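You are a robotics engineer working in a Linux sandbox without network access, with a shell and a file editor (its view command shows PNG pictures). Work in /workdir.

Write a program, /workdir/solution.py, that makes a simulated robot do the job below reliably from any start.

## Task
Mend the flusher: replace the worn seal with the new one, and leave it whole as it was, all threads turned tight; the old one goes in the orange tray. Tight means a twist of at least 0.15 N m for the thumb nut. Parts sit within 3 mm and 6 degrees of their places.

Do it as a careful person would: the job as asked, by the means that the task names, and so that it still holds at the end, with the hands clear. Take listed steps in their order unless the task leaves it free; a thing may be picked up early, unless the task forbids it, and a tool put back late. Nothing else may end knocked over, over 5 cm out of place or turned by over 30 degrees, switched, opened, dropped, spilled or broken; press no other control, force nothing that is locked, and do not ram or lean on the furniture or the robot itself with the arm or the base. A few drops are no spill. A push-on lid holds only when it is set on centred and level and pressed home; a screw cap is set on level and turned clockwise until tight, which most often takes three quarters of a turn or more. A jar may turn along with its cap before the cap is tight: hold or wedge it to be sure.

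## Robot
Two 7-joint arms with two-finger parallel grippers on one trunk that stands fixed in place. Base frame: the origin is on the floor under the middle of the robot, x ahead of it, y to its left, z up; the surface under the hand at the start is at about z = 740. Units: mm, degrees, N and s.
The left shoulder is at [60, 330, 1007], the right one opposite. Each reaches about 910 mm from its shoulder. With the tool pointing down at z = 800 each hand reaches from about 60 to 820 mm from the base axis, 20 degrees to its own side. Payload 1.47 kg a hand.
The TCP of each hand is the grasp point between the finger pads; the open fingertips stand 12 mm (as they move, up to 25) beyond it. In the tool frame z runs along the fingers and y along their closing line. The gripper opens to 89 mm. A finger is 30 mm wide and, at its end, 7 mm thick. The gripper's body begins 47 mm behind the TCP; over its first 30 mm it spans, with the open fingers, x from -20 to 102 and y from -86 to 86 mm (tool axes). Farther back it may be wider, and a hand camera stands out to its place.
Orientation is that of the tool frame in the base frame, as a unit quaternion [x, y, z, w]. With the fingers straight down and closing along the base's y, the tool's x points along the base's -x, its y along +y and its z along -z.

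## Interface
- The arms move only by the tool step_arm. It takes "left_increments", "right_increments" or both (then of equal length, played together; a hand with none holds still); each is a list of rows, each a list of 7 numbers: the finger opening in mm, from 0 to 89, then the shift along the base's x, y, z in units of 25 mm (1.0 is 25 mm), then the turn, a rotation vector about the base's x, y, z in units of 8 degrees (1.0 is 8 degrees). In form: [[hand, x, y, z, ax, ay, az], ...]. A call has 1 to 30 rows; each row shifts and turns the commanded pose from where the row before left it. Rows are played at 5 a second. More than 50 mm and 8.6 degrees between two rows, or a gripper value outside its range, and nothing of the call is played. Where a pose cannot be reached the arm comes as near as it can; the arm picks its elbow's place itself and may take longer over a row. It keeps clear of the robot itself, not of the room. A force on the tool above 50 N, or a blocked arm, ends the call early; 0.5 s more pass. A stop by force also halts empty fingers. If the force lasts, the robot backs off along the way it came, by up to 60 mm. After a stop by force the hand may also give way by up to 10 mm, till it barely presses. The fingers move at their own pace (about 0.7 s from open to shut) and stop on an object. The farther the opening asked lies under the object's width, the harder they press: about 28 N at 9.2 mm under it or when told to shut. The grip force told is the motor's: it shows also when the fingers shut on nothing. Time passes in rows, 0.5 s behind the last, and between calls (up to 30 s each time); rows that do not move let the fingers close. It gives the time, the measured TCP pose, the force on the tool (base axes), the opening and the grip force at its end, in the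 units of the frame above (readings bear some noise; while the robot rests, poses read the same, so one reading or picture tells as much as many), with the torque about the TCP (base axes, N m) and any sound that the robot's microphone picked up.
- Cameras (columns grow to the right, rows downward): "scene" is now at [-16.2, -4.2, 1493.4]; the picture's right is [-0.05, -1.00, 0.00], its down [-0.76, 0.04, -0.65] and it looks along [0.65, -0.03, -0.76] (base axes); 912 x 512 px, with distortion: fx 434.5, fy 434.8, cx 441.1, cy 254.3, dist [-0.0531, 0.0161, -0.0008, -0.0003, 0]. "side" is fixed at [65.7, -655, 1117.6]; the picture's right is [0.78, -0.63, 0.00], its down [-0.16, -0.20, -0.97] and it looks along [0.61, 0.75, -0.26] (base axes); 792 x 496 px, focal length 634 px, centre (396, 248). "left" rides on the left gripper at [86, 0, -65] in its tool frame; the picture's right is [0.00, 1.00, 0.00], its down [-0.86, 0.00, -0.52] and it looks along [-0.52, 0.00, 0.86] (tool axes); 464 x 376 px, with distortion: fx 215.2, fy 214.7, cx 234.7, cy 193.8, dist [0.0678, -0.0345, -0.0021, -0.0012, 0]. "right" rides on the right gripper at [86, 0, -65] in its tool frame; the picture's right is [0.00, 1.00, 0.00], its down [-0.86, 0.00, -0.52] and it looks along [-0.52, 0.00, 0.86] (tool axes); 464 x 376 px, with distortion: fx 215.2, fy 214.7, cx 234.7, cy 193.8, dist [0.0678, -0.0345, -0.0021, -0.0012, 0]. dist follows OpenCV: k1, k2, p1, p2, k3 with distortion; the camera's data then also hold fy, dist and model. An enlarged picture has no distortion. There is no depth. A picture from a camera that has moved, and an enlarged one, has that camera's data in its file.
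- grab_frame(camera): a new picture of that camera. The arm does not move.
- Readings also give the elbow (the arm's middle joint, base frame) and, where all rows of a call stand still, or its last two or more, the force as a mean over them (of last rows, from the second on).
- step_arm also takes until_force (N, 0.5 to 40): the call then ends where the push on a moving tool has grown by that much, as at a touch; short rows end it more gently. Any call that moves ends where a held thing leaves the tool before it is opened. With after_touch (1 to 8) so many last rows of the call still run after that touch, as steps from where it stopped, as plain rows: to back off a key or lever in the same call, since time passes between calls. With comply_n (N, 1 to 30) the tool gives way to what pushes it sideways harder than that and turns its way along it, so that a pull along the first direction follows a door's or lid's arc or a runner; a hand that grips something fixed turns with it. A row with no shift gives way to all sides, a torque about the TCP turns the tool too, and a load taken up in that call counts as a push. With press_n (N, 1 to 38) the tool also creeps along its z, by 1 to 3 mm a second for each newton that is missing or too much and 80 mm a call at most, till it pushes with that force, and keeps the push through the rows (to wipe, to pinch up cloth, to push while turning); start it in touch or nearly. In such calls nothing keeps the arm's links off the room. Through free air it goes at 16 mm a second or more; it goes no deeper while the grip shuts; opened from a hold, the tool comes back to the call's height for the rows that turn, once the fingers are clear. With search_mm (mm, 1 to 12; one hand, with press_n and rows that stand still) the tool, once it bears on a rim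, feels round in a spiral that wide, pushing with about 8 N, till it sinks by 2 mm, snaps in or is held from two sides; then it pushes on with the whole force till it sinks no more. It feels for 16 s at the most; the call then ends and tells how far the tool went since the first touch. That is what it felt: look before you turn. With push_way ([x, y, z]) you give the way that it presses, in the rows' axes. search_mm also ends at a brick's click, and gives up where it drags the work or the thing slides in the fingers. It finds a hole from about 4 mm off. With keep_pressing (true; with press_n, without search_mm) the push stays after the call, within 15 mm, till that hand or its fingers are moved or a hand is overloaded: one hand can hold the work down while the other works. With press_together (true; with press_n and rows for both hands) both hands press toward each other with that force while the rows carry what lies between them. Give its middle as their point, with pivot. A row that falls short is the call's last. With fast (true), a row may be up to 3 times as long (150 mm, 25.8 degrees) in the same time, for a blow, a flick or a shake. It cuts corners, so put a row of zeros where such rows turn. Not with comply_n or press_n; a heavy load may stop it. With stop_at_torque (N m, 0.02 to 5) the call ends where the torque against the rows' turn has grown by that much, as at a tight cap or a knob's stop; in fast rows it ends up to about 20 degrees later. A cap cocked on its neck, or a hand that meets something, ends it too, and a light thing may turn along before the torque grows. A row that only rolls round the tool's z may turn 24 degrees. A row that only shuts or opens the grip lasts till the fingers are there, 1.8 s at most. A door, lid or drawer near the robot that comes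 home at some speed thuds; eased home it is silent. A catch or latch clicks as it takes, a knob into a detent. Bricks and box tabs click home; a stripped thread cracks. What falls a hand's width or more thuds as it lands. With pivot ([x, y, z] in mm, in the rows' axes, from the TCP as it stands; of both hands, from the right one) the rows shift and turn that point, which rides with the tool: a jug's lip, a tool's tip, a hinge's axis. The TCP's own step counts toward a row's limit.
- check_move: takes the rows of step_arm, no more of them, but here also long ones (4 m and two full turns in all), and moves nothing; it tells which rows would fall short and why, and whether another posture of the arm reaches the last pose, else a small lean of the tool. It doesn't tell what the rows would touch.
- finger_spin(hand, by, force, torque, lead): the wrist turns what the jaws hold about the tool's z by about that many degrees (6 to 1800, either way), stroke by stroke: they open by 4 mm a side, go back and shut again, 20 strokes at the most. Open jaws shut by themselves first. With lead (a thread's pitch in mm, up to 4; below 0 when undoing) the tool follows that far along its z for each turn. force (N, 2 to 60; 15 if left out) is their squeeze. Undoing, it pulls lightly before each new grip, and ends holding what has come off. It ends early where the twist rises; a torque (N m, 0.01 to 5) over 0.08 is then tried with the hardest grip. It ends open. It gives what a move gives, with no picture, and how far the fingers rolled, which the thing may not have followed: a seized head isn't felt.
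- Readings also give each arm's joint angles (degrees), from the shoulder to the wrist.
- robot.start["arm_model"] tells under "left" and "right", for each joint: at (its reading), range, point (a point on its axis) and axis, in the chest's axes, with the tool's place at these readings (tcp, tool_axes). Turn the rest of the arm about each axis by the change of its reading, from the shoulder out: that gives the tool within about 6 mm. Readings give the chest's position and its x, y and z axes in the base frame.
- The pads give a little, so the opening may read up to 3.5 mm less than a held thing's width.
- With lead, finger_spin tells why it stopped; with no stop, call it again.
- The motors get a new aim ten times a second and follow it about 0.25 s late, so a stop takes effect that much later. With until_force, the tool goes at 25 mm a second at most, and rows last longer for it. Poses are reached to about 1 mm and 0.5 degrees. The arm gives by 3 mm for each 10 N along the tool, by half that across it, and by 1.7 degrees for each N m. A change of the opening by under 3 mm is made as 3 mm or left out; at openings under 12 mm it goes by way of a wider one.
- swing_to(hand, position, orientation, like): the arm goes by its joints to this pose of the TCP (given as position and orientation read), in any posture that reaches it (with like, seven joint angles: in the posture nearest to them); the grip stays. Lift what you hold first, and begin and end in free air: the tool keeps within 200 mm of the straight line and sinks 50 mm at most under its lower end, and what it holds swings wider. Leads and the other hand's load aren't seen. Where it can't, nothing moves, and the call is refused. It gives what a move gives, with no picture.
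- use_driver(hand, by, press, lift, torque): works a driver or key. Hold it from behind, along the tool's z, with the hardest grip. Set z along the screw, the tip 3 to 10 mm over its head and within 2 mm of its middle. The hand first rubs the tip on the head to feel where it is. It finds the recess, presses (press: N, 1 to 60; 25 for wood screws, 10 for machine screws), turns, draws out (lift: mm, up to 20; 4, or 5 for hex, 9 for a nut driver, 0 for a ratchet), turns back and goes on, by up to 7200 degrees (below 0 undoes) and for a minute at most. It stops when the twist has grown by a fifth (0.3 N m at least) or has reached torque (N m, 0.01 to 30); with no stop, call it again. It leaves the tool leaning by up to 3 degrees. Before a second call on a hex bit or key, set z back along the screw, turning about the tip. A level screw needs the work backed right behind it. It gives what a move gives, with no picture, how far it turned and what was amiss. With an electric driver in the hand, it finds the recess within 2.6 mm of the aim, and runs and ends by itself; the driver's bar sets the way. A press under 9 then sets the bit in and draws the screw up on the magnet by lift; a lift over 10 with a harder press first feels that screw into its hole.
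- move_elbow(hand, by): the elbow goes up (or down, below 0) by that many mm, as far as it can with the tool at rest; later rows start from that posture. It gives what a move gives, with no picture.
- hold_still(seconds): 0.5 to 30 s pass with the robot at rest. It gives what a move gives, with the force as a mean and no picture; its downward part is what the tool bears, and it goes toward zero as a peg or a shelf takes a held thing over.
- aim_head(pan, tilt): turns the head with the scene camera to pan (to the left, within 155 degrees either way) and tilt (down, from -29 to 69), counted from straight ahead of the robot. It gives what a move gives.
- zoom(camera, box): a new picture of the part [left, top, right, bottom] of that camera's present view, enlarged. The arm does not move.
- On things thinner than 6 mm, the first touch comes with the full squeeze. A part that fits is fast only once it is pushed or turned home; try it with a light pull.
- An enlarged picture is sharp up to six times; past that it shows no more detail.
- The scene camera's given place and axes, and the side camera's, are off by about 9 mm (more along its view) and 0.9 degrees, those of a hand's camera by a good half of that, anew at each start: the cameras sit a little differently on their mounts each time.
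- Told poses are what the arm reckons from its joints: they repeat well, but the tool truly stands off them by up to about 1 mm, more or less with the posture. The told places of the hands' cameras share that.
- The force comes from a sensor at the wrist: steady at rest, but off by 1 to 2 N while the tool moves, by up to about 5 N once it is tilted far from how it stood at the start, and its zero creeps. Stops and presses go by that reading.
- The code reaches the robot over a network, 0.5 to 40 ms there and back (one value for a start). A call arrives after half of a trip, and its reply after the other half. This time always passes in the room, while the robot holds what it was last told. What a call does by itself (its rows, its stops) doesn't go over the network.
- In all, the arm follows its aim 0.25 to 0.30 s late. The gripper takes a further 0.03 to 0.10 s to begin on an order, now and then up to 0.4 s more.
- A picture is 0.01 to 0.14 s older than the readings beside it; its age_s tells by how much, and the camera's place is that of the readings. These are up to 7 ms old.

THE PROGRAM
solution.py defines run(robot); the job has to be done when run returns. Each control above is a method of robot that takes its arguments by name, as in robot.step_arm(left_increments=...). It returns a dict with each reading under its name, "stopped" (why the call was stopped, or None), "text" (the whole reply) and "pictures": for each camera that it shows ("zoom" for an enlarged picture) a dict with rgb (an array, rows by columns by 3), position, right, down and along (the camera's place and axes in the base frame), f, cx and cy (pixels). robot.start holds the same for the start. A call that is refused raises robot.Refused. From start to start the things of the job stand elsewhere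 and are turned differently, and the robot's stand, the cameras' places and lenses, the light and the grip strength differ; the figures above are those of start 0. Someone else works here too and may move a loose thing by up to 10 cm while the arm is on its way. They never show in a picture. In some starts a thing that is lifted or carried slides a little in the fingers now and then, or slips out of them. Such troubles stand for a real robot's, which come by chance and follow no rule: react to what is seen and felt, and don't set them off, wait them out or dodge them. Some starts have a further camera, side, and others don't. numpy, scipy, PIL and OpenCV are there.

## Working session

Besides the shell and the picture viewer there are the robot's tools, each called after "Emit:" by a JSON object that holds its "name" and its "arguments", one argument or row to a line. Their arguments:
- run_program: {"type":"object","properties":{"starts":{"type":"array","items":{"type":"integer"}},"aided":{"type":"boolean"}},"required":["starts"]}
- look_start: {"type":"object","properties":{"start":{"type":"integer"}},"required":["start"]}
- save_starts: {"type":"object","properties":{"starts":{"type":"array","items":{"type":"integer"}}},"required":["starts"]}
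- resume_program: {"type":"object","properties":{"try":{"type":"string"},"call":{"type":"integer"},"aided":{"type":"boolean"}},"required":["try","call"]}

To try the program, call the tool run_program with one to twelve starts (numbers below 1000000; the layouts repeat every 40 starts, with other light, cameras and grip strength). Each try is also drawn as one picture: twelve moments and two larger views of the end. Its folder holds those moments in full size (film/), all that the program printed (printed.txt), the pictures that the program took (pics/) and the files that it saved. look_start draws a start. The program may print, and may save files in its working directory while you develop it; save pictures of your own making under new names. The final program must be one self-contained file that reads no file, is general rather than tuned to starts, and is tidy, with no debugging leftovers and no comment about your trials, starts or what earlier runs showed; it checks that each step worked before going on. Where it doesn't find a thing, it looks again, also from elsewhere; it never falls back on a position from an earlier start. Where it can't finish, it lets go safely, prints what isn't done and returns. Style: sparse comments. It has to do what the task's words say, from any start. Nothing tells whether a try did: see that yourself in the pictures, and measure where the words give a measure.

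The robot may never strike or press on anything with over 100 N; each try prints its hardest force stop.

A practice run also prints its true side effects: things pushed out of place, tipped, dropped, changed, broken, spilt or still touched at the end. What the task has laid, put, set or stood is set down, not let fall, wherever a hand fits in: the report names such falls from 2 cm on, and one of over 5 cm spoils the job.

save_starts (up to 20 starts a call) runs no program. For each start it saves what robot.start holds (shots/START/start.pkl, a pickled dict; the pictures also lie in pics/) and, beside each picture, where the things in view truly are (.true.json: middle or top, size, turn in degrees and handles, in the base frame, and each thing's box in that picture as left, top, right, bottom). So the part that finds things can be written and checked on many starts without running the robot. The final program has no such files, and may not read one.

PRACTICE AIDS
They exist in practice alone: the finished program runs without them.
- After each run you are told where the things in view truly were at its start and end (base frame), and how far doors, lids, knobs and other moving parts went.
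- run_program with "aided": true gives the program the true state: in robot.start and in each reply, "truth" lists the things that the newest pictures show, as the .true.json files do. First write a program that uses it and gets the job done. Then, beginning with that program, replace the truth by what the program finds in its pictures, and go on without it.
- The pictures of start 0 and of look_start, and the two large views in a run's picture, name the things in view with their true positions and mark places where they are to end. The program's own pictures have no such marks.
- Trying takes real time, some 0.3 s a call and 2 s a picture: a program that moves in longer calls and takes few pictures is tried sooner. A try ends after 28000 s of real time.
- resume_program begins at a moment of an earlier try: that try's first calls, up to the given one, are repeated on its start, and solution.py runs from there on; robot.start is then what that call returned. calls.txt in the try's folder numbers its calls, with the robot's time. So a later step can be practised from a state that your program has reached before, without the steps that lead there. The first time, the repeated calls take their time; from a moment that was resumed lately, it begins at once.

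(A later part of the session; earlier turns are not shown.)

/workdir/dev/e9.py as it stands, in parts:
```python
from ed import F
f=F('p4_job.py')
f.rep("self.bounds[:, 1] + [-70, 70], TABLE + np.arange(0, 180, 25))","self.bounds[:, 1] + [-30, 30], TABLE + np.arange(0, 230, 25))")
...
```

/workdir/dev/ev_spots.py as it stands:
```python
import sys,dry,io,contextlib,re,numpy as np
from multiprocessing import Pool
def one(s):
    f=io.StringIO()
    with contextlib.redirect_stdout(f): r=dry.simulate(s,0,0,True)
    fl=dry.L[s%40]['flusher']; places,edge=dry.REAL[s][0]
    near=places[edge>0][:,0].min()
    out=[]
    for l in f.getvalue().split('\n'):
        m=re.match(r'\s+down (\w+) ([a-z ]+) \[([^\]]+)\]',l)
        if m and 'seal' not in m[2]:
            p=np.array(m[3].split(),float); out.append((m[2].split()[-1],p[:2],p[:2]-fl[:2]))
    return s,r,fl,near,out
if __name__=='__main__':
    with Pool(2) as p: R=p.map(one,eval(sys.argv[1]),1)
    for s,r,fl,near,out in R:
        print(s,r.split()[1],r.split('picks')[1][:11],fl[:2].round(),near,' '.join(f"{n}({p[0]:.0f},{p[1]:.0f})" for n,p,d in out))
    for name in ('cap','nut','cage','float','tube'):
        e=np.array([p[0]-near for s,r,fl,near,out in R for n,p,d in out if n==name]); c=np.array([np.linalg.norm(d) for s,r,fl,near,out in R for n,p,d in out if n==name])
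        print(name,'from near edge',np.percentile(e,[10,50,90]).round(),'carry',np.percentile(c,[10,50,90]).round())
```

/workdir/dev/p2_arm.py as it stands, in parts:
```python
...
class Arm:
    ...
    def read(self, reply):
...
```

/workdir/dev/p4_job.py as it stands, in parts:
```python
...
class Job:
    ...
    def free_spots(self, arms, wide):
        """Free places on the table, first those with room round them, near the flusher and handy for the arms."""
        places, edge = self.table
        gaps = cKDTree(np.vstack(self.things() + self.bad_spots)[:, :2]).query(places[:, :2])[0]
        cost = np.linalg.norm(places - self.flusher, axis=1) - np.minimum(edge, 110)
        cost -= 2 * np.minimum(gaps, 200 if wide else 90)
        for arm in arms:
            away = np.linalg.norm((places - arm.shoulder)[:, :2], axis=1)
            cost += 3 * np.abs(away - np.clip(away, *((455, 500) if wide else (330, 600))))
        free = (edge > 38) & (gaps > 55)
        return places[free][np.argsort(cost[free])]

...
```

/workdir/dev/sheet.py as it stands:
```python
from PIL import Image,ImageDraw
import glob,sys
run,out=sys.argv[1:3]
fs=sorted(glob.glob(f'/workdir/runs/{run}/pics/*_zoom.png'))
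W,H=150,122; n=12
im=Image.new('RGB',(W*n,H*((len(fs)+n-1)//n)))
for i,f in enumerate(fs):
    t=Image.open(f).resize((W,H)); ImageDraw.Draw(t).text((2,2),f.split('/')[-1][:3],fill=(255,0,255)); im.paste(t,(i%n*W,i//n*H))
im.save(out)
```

```bash
cd /workdir/dev; rm -rf /tmp/old; mkdir /tmp/old; cp p1_vision.py p2_arm.py p3_plan.py p4_job.py dry.py dbg.py layouts.pkl real.pkl /tmp/old/
python3 - <<'E'
def sub(f,a,b):
    s=open(f).read(); assert s.count(a)==1,(f,a,s.count(a)); open(f,'w').write(s.replace(a,b))
sub('p4_job.py','''        """Free places on the table, first those with room round them, near the flusher and handy for the arms."""
''','''        """Free places on the table, first those with room round them, well in from its rim, near the flusher and
        handy for the arms."""
''')
sub('p4_job.py','''        cost = np.linalg.norm(places - self.flusher, axis=1) - np.minimum(edge, 110)
''','''        rim = np.abs(places[:, None, :2] - self.bounds).min((1, 2))
        cost = np.linalg.norm(places - self.flusher, axis=1) - np.minimum(edge, 110) - 0.6 * np.minimum(rim, 230)
''')
E
timeout 500 python3 ev_spots.py "list(range(120,160))"
```

```text
120 ok  12 len 11  [621. 203.] 270.0 cap(490,130) nut(470,230) cage(590,50) float(470,330) tube(470,30)
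121 ok  12 len 11  [580. 204.] 270.0 cap(590,50) nut(490,70) cage(450,270) float(430,150) tube(530,-30)
122 ok  12 len 10  [513. 275.] 270.0 cap(490,90) nut(450,410) cage(590,110) float(650,210) tube(410,170)
123 ok  12 len 13  [493. -13.] 270.0 cap(550,130) nut(450,150) cage(590,70) float(410,-150) tube(630,170)
124 ok  12 len 10  [499.  89.] 270.0 cap(490,-70) nut(430,230) cage(390,-50) float(350,70) tube(550,-30)
125 ok  12 len 10  [492. 195.] 290.0 cap(610,110) nut(510,30) cage(490,350) float(410,70) tube(590,30)
126 ok  12 len 13  [547.  66.] 350.0 cap(590,210) nut(490,-70) cage(490,250) float(650,290) tube(430,150)
127 ok  12 len 11  [692. 178.] 270.0 cap(590,50) nut(510,210) cage(510,110) float(510,-10) tube(570,250)
128 ok  12 len 11  [718. 232.] 310.0 cap(550,210) nut(610,110) cage(530,130) float(490,290) tube(530,10)
129 ok  12 len 10  [568. 302.] 270.0 cap(610,130) nut(510,150) cage(470,410) float(650,210) tube(430,250)
130 ok  12 len 14  [699. -96.] 330.0 cap(650,-230) nut(670,-330) cage(710,-270) float(530,-470) tube(490,-570)
131 ok  12 len 10  [534. 312.] 270.0 cap(570,150) nut(650,230) cage(470,170) float(450,450) tube(390,290)
132 ok  12 len 12  [625. 112.] 270.0 cap(490,50) nut(490,170) cage(510,-50) float(490,270) tube(550,210)
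133 ok  12 len 14  [ 656. -115.] 330.0 cap(670,-270) nut(670,-350) cage(510,-470) float(730,-310) tube(730,-230)
134 ok  12 len 11  [643. 248.] 310.0 cap(530,150) nut(510,330) cage(590,70) float(470,230) tube(490,430)
135 ok  12 len 10  [546. 134.] 270.0 cap(510,290) nut(610,270) cage(430,230) float(470,10) tube(390,110)
136 ok  12 len 11  [708. 110.] 290.0 cap(650,250) nut(550,210) cage(530,90) float(530,-30) tube(510,310)
137 ok  12 len 11  [384. 101.] 270.0 cap(450,-30) nut(430,270) cage(530,30) float(530,230) tube(590,130)
138 ok  12 len 11  [501. 102.] 310.0 cap(530,270) nut(510,-50) cage(630,270) float(430,230) tube(410,-10)
139 ok  12 len 10  [525. 264.] 290.0 cap(510,110) nut(610,130) cage(650,210) float(470,410) tube(410,150)
140 ok  12 len 11  [696. 130.] 270.0 cap(530,90) nut(550,190) cage(550,-10) float(510,290) tube(610,230)
141 ok  12 len 10  [611. 262.] 270.0 cap(490,170) nut(590,90) cage(470,310) float(490,70) tube(630,150)
142 ok  12 len 11  [707. 189.] 310.0 cap(550,150) nut(570,250) cage(590,50) float(550,350) tube(650,290)
143 ok  12 len 13  [580. 225.] 310.0 cap(590,50) nut(490,70) cage(470,350) float(430,230) tube(530,-30)
144 ok  12 len 10  [484. 371.] 270.0 cap(490,210) nut(590,270) cage(430,530) float(650,330) tube(590,170)
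145 ok  12 len 11  [539. 123.] 270.0 cap(570,310) nut(450,10) cage(470,270) float(650,250) tube(390,110)
146 ok  12 len 11  [546.  95.] 330.0 cap(570,250) nut(530,-50) cage(650,210) float(470,250) tube(550,350)
147 ok  12 len 13  [676.  93.] 330.0 cap(610,230) nut(550,-10) cage(530,110) float(510,230) tube(570,330)
148 ok  12 len 10  [648. 139.] 290.0 cap(550,10) nut(510,190) cage(550,290) float(490,90) tube(650,270)
149 ok  12 len 11  [720. 193.] 270.0 cap(570,250) nut(590,50) cage(510,170) float(490,310) tube(490,50)
150 ok  12 len 10  [569. 357.] 310.0 cap(590,190) nut(490,230) cage(650,250) float(490,490) tube(430,330)
151 ok  12 len 10  [577. 235.] 270.0 cap(490,110) nut(590,70) cage(470,350) float(430,230) tube(490,10)
152 ok  12 len 11  [667.   7.] 270.0 cap(510,-10) nut(530,110) cage(630,170) float(490,-90) tube(510,210)
153 ok  12 len 13  [690. 179.] 270.0 cap(530,150) nut(570,50) cage(470,230) float(470,70) tube(510,-30)
154 ok  12 len 14  [ 662. -174.] 290.0 cap(610,-70) nut(670,-30) cage(470,110) float(490,-530) tube(630,-550)
155 ok  12 len 13  [ 664. -158.] 290.0 cap(610,-30) nut(710,-270) cage(470,-490) float(690,-50) tube(610,50)
156 ok  12 len 10  [589.  12.] 270.0 cap(490,150) nut(630,150) cage(470,-70) float(450,50) tube(550,190)
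157 ok  12 len 13  [ 472. -101.] 270.0 cap(570,30) nut(490,90) cage(590,130) float(410,30) tube(350,-190)
158 ok  12 len 14  [ 709. -134.] 290.0 cap(670,-270) nut(650,-370) cage(470,110) float(710,-330) tube(710,-410)
159 ok  12 len 11  [535.  81.] 310.0 cap(530,250) nut(630,250) cage(490,-70) float(430,190) tube(590,190)
cap from near edge [220. 260. 322.] carry [145. 159. 171.]
nut from near edge [180. 250. 360.] carry [144. 160. 193.]
cage from near edge [160. 210. 322.] carry [146. 171. 268.]
float from near edge [120. 200. 380.] carry [145. 172. 248.]
tube from near edge [120. 240. 360.] carry [129. 187. 277.]
```

```bash
cd /workdir/dev; (python3 dry.py "list(range(120,160))" 0.06 "[1,2,3,4,5,6]" > dry_g.txt; cd /tmp/old; python3 dry.py "list(range(120,160))" 0.06 "[1,2,3,4,5,6]" > /workdir/dev/dry_h.txt); cd /workdir/dev; for f in dry_g.txt dry_h.txt; do echo $f; grep -c " ok " $f; grep -v " ok " $f | cut -c1-60; done
```

```text
Still running in the background as job /tmp/bash_jobs.1000/3461d8d34c2b (pid 18248).
```

```bash
cat /tmp/bash_jobs.1000/3461d8d34c2b/stdout; cd /workdir/dev; for f in dry_g.txt dry_h.txt; do grep -o "isn't in the hand" $f | wc -l; done
```

```text
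dry_g.txt
233
128/4 FAIL the lift tube is out of reach cage -15 -15 None p
130/3 FAIL the thumb nut is out of reach cage 0 0 (-2, 10, 4
140/6 FAIL the lift tube is out of reach cage -17 -17 None p
142/1 FAIL the new seal is out of reach cage -16 -16 None pi
149/5 FAIL the new seal is out of reach cage -8 -8 None pick
154/1 FAIL the float is out of reach cage 32 -28 None picks 
158/6 FAIL the thumb nut is out of reach cage -120 0 (0, 22,
dry_h.txt
234
138/2 FAIL the lift tube is out of reach cage -16 -16 None p
142/1 FAIL the new seal is out of reach cage -16 -16 None pi
144/2 FAIL the new seal is out of reach cage -19 -19 None pi
146/5 FAIL the thumb nut is out of reach cage 0 0 (0, 0, 40)
149/5 FAIL the new seal is out of reach cage -8 -8 None pick
158/1 FAIL the lift tube is out of reach cage -146 -26 None 
350
361
```

```bash
cd /workdir/dev; python3 build.py final; diff final_065.py ../solution.py; awk 'length>120' ../solution.py | wc -l; cp ../solution.py final_068.py
```

```text
1746 lines
1493c1493,1494
<         """Free places on the table, first those with room round them, near the flusher and handy for the arms."""
---
>         """Free places on the table, first those with room round them, well in from its rim, near the flusher and
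>         handy for the arms."""
1496c1497,1498
<         cost = np.linalg.norm(places - self.flusher, axis=1) - np.minimum(edge, 110)
---
>         rim = np.abs(places[:, None, :2] - self.bounds).min((1, 2))
>         cost = np.linalg.norm(places - self.flusher, axis=1) - np.minimum(edge, 110) - 0.6 * np.minimum(rim, 230)
0
```

Emit:
{"name": "run_program", "arguments": {
  "starts": [483,482,485,486,497,498,504,505,514,515,519,558],
  "aided": false
}}

```text
start 483: the program ran to its end; ended at 1044 s after 498 calls; force stops 0; side effects: none; picture: runs/068_start483/film.png
truly, at the start (base frame, mm): valve seat middle [493.0, -14.0, 813.0], turned -128.0 degrees; new seal middle [712.0, 361.0, 757.0], turned -103.0 degrees; valve cage middle [493.0, -14.0, 816.0], turned -128.0 degrees; thumb nut middle [493.0, -14.0, 864.0], turned -128.0 degrees; rod cap middle [493.0, -14.0, 884.0], turned -128.0 degrees; worn seal middle [493.0, -14.0, 793.0], turned -128.0 degrees; orange tray top [718.0, -264.0, 744.0], turned -111.0 degrees
truly, at the end (base frame, mm): valve seat middle [493.0, -14.0, 813.0], turned -128.0 degrees; new seal middle [493.0, -14.0, 793.0], turned -146.0 degrees; valve cage middle [493.0, -13.0, 816.0], turned -128.0 degrees; thumb nut middle [493.0, -14.0, 864.0], turned -130.0 degrees; rod cap middle [493.0, -14.0, 884.0], turned -115.0 degrees; worn seal middle [719.0, -263.0, 747.0], turned -161.0 degrees; orange tray top [718.0, -264.0, 744.0], turned -111.0 degrees
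truly, parts that move: green mailer left front ear turns from 90 (shut) to 0 (open) degrees: -0 at the start, -0 to -0 on the way, -0 at the end; green mailer front wall turns from 90 (shut) to 0 (open) degrees: 0 at the start, 0 to 0 on the way, 0 at the end; green mailer right outer wall turns from 90 (shut) to 0 (open) degrees: -0 at the start, -0 to -0 on the way, -0 at the end
Trying again: the rod cap isn't in the hand.
Trying again: the lift tube isn't where it was.
The thumb nut is tight at 0.32 N m.

start 482: the program ran to its end; ended at 963 s after 447 calls; force stops 0; side effects: none; picture: runs/068_start482/film.png
truly, at the start (base frame, mm): valve seat middle [513.0, 275.0, 813.0], turned -137.0 degrees; new seal middle [640.0, 441.0, 757.0], turned -93.0 degrees; valve cage middle [513.0, 275.0, 816.0], turned -137.0 degrees; thumb nut middle [513.0, 275.0, 864.0], turned -137.0 degrees; rod cap middle [513.0, 275.0, 884.0], turned -137.0 degrees; worn seal middle [513.0, 275.0, 793.0], turned -137.0 degrees; orange tray top [627.0, -190.0, 744.0], turned -98.0 degrees; spares tray middle [640.0, 441.0, 749.0], turned -93.0 degrees; scrap tray middle [627.0, -190.0, 752.0], turned -98.0 degrees
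truly, at the end (base frame, mm): valve seat middle [512.0, 275.0, 813.0], turned -142.0 degrees; new seal middle [511.0, 275.0, 793.0], turned -95.0 degrees; valve cage middle [512.0, 275.0, 816.0], turned -142.0 degrees; thumb nut middle [512.0, 275.0, 864.0], turned -139.0 degrees; rod cap middle [512.0, 275.0, 884.0], turned -138.0 degrees; worn seal middle [627.0, -187.0, 747.0], turned -173.0 degrees; orange tray top [627.0, -190.0, 744.0], turned -98.0 degrees
The thumb nut is tight at 0.36 N m.

start 485: the program ran to its end; ended at 940 s after 446 calls; force stops 0; side effects: none; picture: runs/068_start485/film.png
truly, at the start (base frame, mm): valve seat middle [492.0, 195.0, 813.0], turned -118.0 degrees; new seal middle [669.0, 330.0, 757.0], turned -113.0 degrees; valve cage middle [492.0, 195.0, 816.0], turned -118.0 degrees; thumb nut middle [492.0, 195.0, 864.0], turned -118.0 degrees; rod cap middle [492.0, 195.0, 884.0], turned -118.0 degrees; worn seal middle [492.0, 195.0, 793.0], turned -118.0 degrees; orange tray top [667.0, -206.0, 744.0], turned -116.0 degrees; spares tray middle [669.0, 330.0, 749.0], turned -113.0 degrees
truly, at the end (base frame, mm): valve seat middle [491.0, 195.0, 813.0], turned -120.0 degrees; new seal middle [491.0, 194.0, 793.0], turned -67.0 degrees; valve cage middle [490.0, 195.0, 816.0], turned -120.0 degrees; thumb nut middle [491.0, 195.0, 864.0], turned -124.0 degrees; rod cap middle [491.0, 195.0, 884.0], turned -119.0 degrees; worn seal middle [670.0, -200.0, 747.0], turned -141.0 degrees; orange tray top [667.0, -206.0, 744.0], turned -116.0 degrees
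The thumb nut is tight at 0.30 N m.

start 486: the program ran to its end; ended at 976 s after 458 calls; force stops 0; side effects: none; picture: runs/068_start486/film.png
truly, at the start (base frame, mm): valve seat middle [547.0, 66.0, 813.0], turned -111.0 degrees; new seal middle [738.0, 477.0, 757.0], turned -103.0 degrees; valve cage middle [547.0, 66.0, 816.0], turned -111.0 degrees; thumb nut middle [547.0, 66.0, 864.0], turned -111.0 degrees; rod cap middle [547.0, 66.0, 884.0], turned -111.0 degrees; worn seal middle [547.0, 66.0, 793.0], turned -111.0 degrees; orange tray top [771.0, -133.0, 744.0], turned -103.0 degrees
truly, at the end (base frame, mm): valve seat middle [547.0, 67.0, 813.0], turned -114.0 degrees; new seal middle [547.0, 66.0, 793.0], turned -145.0 degrees; valve cage middle [547.0, 67.0, 816.0], turned -114.0 degrees; thumb nut middle [547.0, 67.0, 864.0], turned -118.0 degrees; rod cap middle [547.0, 67.0, 884.0], turned -106.0 degrees; worn seal middle [762.0, -123.0, 747.0], turned -113.0 degrees; orange tray top [771.0, -133.0, 744.0], turned -103.0 degrees
Trying again: the rod cap isn't in the hand.
Trying again: the valve cage isn't where it was.
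The thumb nut is tight at 0.31 N m.

start 497: the program ran to its end; ended at 951 s after 441 calls; force stops 0; side effects: none; picture: runs/068_start497/film.png
truly, at the start (base frame, mm): valve seat middle [384.0, 101.0, 813.0], turned -138.0 degrees; new seal middle [618.0, 488.0, 757.0], turned -100.0 degrees; valve cage middle [384.0, 101.0, 816.0], turned -138.0 degrees; thumb nut middle [384.0, 101.0, 864.0], turned -138.0 degrees; rod cap middle [384.0, 101.0, 884.0], turned -138.0 degrees; worn seal middle [384.0, 101.0, 793.0], turned -138.0 degrees; orange tray top [704.0, -72.0, 744.0], turned -108.0 degrees
truly, at the end (base frame, mm): valve seat middle [384.0, 101.0, 813.0], turned -138.0 degrees; new seal middle [385.0, 101.0, 793.0], turned -151.0 degrees; valve cage middle [385.0, 101.0, 816.0], turned -136.0 degrees; thumb nut middle [384.0, 101.0, 864.0], turned -126.0 degrees; rod cap middle [384.0, 101.0, 884.0], turned -141.0 degrees; worn seal middle [704.0, -71.0, 747.0], turned -96.0 degrees; orange tray top [704.0, -72.0, 744.0], turned -108.0 degrees
The thumb nut is tight at 0.31 N m.

start 498: the program ran to its end; ended at 954 s after 447 calls; force stops 0; side effects: none; picture: runs/068_start498/film.png
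truly, at the start (base frame, mm): valve seat middle [501.0, 102.0, 813.0], turned -134.0 degrees; new seal middle [688.0, 492.0, 757.0], turned -99.0 degrees; valve cage middle [501.0, 102.0, 816.0], turned -134.0 degrees; thumb nut middle [501.0, 102.0, 864.0], turned -134.0 degrees; rod cap middle [501.0, 102.0, 884.0], turned -134.0 degrees; worn seal middle [501.0, 102.0, 793.0], turned -134.0 degrees; orange tray top [693.0, -163.0, 744.0], turned -62.0 degrees; scrap tray middle [693.0, -163.0, 752.0], turned -62.0 degrees
truly, at the end (base frame, mm): valve seat middle [501.0, 102.0, 813.0], turned -134.0 degrees; new seal middle [500.0, 102.0, 793.0], turned -140.0 degrees; valve cage middle [501.0, 101.0, 816.0], turned -134.0 degrees; thumb nut middle [501.0, 102.0, 864.0], turned -137.0 degrees; rod cap middle [501.0, 102.0, 884.0], turned -134.0 degrees; worn seal middle [693.0, -160.0, 747.0], turned -146.0 degrees; orange tray top [693.0, -163.0, 744.0], turned -62.0 degrees
The thumb nut is tight at 0.30 N m.

start 504: the program ran to its end; ended at 981 s after 466 calls; force stops 0; side effects: none; picture: runs/068_start504/film.png
truly, at the start (base frame, mm): valve seat middle [484.0, 371.0, 813.0], turned -115.0 degrees; new seal middle [615.0, 490.0, 757.0], turned -75.0 degrees; valve cage middle [484.0, 371.0, 816.0], turned -115.0 degrees; thumb nut middle [484.0, 371.0, 864.0], turned -115.0 degrees; rod cap middle [484.0, 371.0, 884.0], turned -115.0 degrees; worn seal middle [484.0, 371.0, 793.0], turned -115.0 degrees; orange tray top [627.0, -146.0, 744.0], turned -108.0 degrees; spares tray middle [615.0, 490.0, 749.0], turned -75.0 degrees
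truly, at the end (base frame, mm): valve seat middle [483.0, 371.0, 813.0], turned -115.0 degrees; new seal middle [483.0, 371.0, 793.0], turned -45.0 degrees; valve cage middle [484.0, 371.0, 816.0], turned -115.0 degrees; thumb nut middle [483.0, 371.0, 864.0], turned -117.0 degrees; rod cap middle [483.0, 371.0, 884.0], turned -114.0 degrees; worn seal middle [627.0, -144.0, 747.0], turned -159.0 degrees; orange tray top [627.0, -147.0, 744.0], turned -108.0 degrees
The thumb nut is tight at 0.31 N m.

start 505: the program ran to its end; ended at 950 s after 455 calls; force stops 0; side effects: none; picture: runs/068_start505/film.png
truly, at the start (base frame, mm): valve seat middle [539.0, 123.0, 813.0], turned -110.0 degrees; new seal middle [600.0, 517.0, 757.0], turned -81.0 degrees; valve cage middle [539.0, 123.0, 816.0], turned -110.0 degrees; thumb nut middle [539.0, 123.0, 864.0], turned -110.0 degrees; rod cap middle [539.0, 123.0, 884.0], turned -110.0 degrees; worn seal middle [539.0, 123.0, 793.0], turned -110.0 degrees; orange tray top [593.0, -115.0, 744.0], turned -105.0 degrees; scrap tray middle [593.0, -115.0, 752.0], turned -105.0 degrees
truly, at the end (base frame, mm): valve seat middle [539.0, 122.0, 813.0], turned -110.0 degrees; new seal middle [538.0, 122.0, 793.0], turned -124.0 degrees; valve cage middle [539.0, 122.0, 816.0], turned -110.0 degrees; thumb nut middle [539.0, 122.0, 864.0], turned -109.0 degrees; rod cap middle [539.0, 122.0, 884.0], turned -109.0 degrees; worn seal middle [592.0, -114.0, 747.0], turned -105.0 degrees; orange tray top [593.0, -115.0, 744.0], turned -105.0 degrees
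The thumb nut is tight at 0.31 N m.

start 514: the program ran to its end; ended at 1041 s after 489 calls; force stops 0; side effects: none; picture: runs/068_start514/film.png
truly, at the start (base frame, mm): valve seat middle [662.0, -174.0, 813.0], turned 117.0 degrees; new seal middle [633.0, -403.0, 757.0], turned 84.0 degrees; valve cage middle [662.0, -174.0, 816.0], turned 117.0 degrees; thumb nut middle [662.0, -174.0, 864.0], turned 117.0 degrees; rod cap middle [662.0, -174.0, 884.0], turned 117.0 degrees; worn seal middle [662.0, -174.0, 793.0], turned 117.0 degrees; orange tray top [627.0, 151.0, 744.0], turned 116.0 degrees; flusher leaflet middle [422.0, -182.0, 873.0], turned 92.0 degrees; scrap tray middle [627.0, 151.0, 752.0], turned 116.0 degrees
truly, at the end (base frame, mm): valve seat middle [662.0, -174.0, 813.0], turned 117.0 degrees; new seal middle [662.0, -174.0, 793.0], turned 81.0 degrees; valve cage middle [662.0, -174.0, 816.0], turned 116.0 degrees; thumb nut middle [662.0, -174.0, 864.0], turned 111.0 degrees; rod cap middle [662.0, -174.0, 884.0], turned 118.0 degrees; worn seal middle [628.0, 153.0, 747.0], turned 160.0 degrees; orange tray top [627.0, 151.0, 744.0], turned 116.0 degrees; flusher leaflet middle [422.0, -182.0, 873.0], turned 92.0 degrees
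The thumb nut is tight at 0.32 N m.

start 515: the program ran to its end; ended at 1056 s after 485 calls; force stops 0; side effects: none; picture: runs/068_start515/film.png
truly, at the start (base frame, mm): valve seat middle [664.0, -158.0, 813.0], turned 113.0 degrees; new seal middle [619.0, -388.0, 757.0], turned 74.0 degrees; valve cage middle [664.0, -158.0, 816.0], turned 113.0 degrees; thumb nut middle [664.0, -158.0, 864.0], turned 113.0 degrees; rod cap middle [664.0, -158.0, 884.0], turned 113.0 degrees; worn seal middle [664.0, -158.0, 793.0], turned 113.0 degrees; orange tray top [600.0, 199.0, 744.0], turned 77.0 degrees; flusher leaflet middle [420.0, -157.0, 873.0], turned 92.0 degrees; spares tray middle [619.0, -388.0, 749.0], turned 74.0 degrees; scrap tray middle [600.0, 199.0, 752.0], turned 77.0 degrees
truly, at the end (base frame, mm): valve seat middle [664.0, -158.0, 813.0], turned 113.0 degrees; new seal middle [664.0, -158.0, 793.0], turned 71.0 degrees; valve cage middle [665.0, -158.0, 816.0], turned 116.0 degrees; thumb nut middle [664.0, -158.0, 864.0], turned 108.0 degrees; rod cap middle [664.0, -158.0, 884.0], turned 115.0 degrees; worn seal middle [602.0, 204.0, 747.0], turned 158.0 degrees; orange tray top [600.0, 199.0, 744.0], turned 77.0 degrees; flusher leaflet middle [420.0, -157.0, 873.0], turned 92.0 degrees
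The thumb nut is tight at 0.31 N m.

start 519: the program ran to its end; ended at 970 s after 453 calls; force stops 0; side effects: none; picture: runs/068_start519/film.png
truly, at the start (base frame, mm): valve seat middle [535.0, 81.0, 813.0], turned -83.0 degrees; new seal middle [692.0, 502.0, 757.0], turned -100.0 degrees; valve cage middle [535.0, 81.0, 816.0], turned -83.0 degrees; thumb nut middle [535.0, 81.0, 864.0], turned -83.0 degrees; rod cap middle [535.0, 81.0, 884.0], turned -83.0 degrees; worn seal middle [535.0, 81.0, 793.0], turned -83.0 degrees; orange tray top [665.0, -157.0, 744.0], turned -107.0 degrees; scrap tray middle [665.0, -157.0, 752.0], turned -107.0 degrees
truly, at the end (base frame, mm): valve seat middle [534.0, 81.0, 813.0], turned -85.0 degrees; new seal middle [535.0, 81.0, 793.0], turned -144.0 degrees; valve cage middle [535.0, 81.0, 816.0], turned -85.0 degrees; thumb nut middle [534.0, 81.0, 864.0], turned -87.0 degrees; rod cap middle [534.0, 81.0, 884.0], turned -83.0 degrees; worn seal middle [665.0, -155.0, 747.0], turned -53.0 degrees; orange tray top [665.0, -157.0, 744.0], turned -107.0 degrees
The thumb nut is tight at 0.30 N m.

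start 558: the program ran to its end; ended at 1043 s after 502 calls; force stops 0; side effects: none; picture: runs/068_start558/film.png
truly, at the start (base frame, mm): valve seat middle [709.0, -134.0, 813.0], turned 49.0 degrees; new seal middle [628.0, -584.0, 757.0], turned 102.0 degrees; valve cage middle [709.0, -134.0, 816.0], turned 49.0 degrees; thumb nut middle [709.0, -134.0, 864.0], turned 49.0 degrees; rod cap middle [709.0, -134.0, 884.0], turned 49.0 degrees; worn seal middle [709.0, -134.0, 793.0], turned 49.0 degrees; orange tray top [702.0, 121.0, 744.0], turned 74.0 degrees; flusher leaflet middle [435.0, -219.0, 873.0], turned 88.0 degrees
truly, at the end (base frame, mm): valve seat middle [709.0, -134.0, 813.0], turned 49.0 degrees; new seal middle [709.0, -134.0, 793.0], turned 142.0 degrees; valve cage middle [709.0, -134.0, 816.0], turned -12.0 degrees; thumb nut middle [709.0, -134.0, 864.0], turned 41.0 degrees; rod cap middle [709.0, -134.0, 884.0], turned 49.0 degrees; worn seal middle [704.0, 125.0, 747.0], turned 25.0 degrees; orange tray top [702.0, 121.0, 744.0], turned 74.0 degrees; flusher leaflet middle [435.0, -219.0, 873.0], turned 88.0 degrees
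The thumb nut is tight at 0.32 N m.
```

```bash
cd /workdir/dev; for s in 483 486; do python3 sheet.py 068_start$s m$s.png; done; echo ok
```

```text
ok
```

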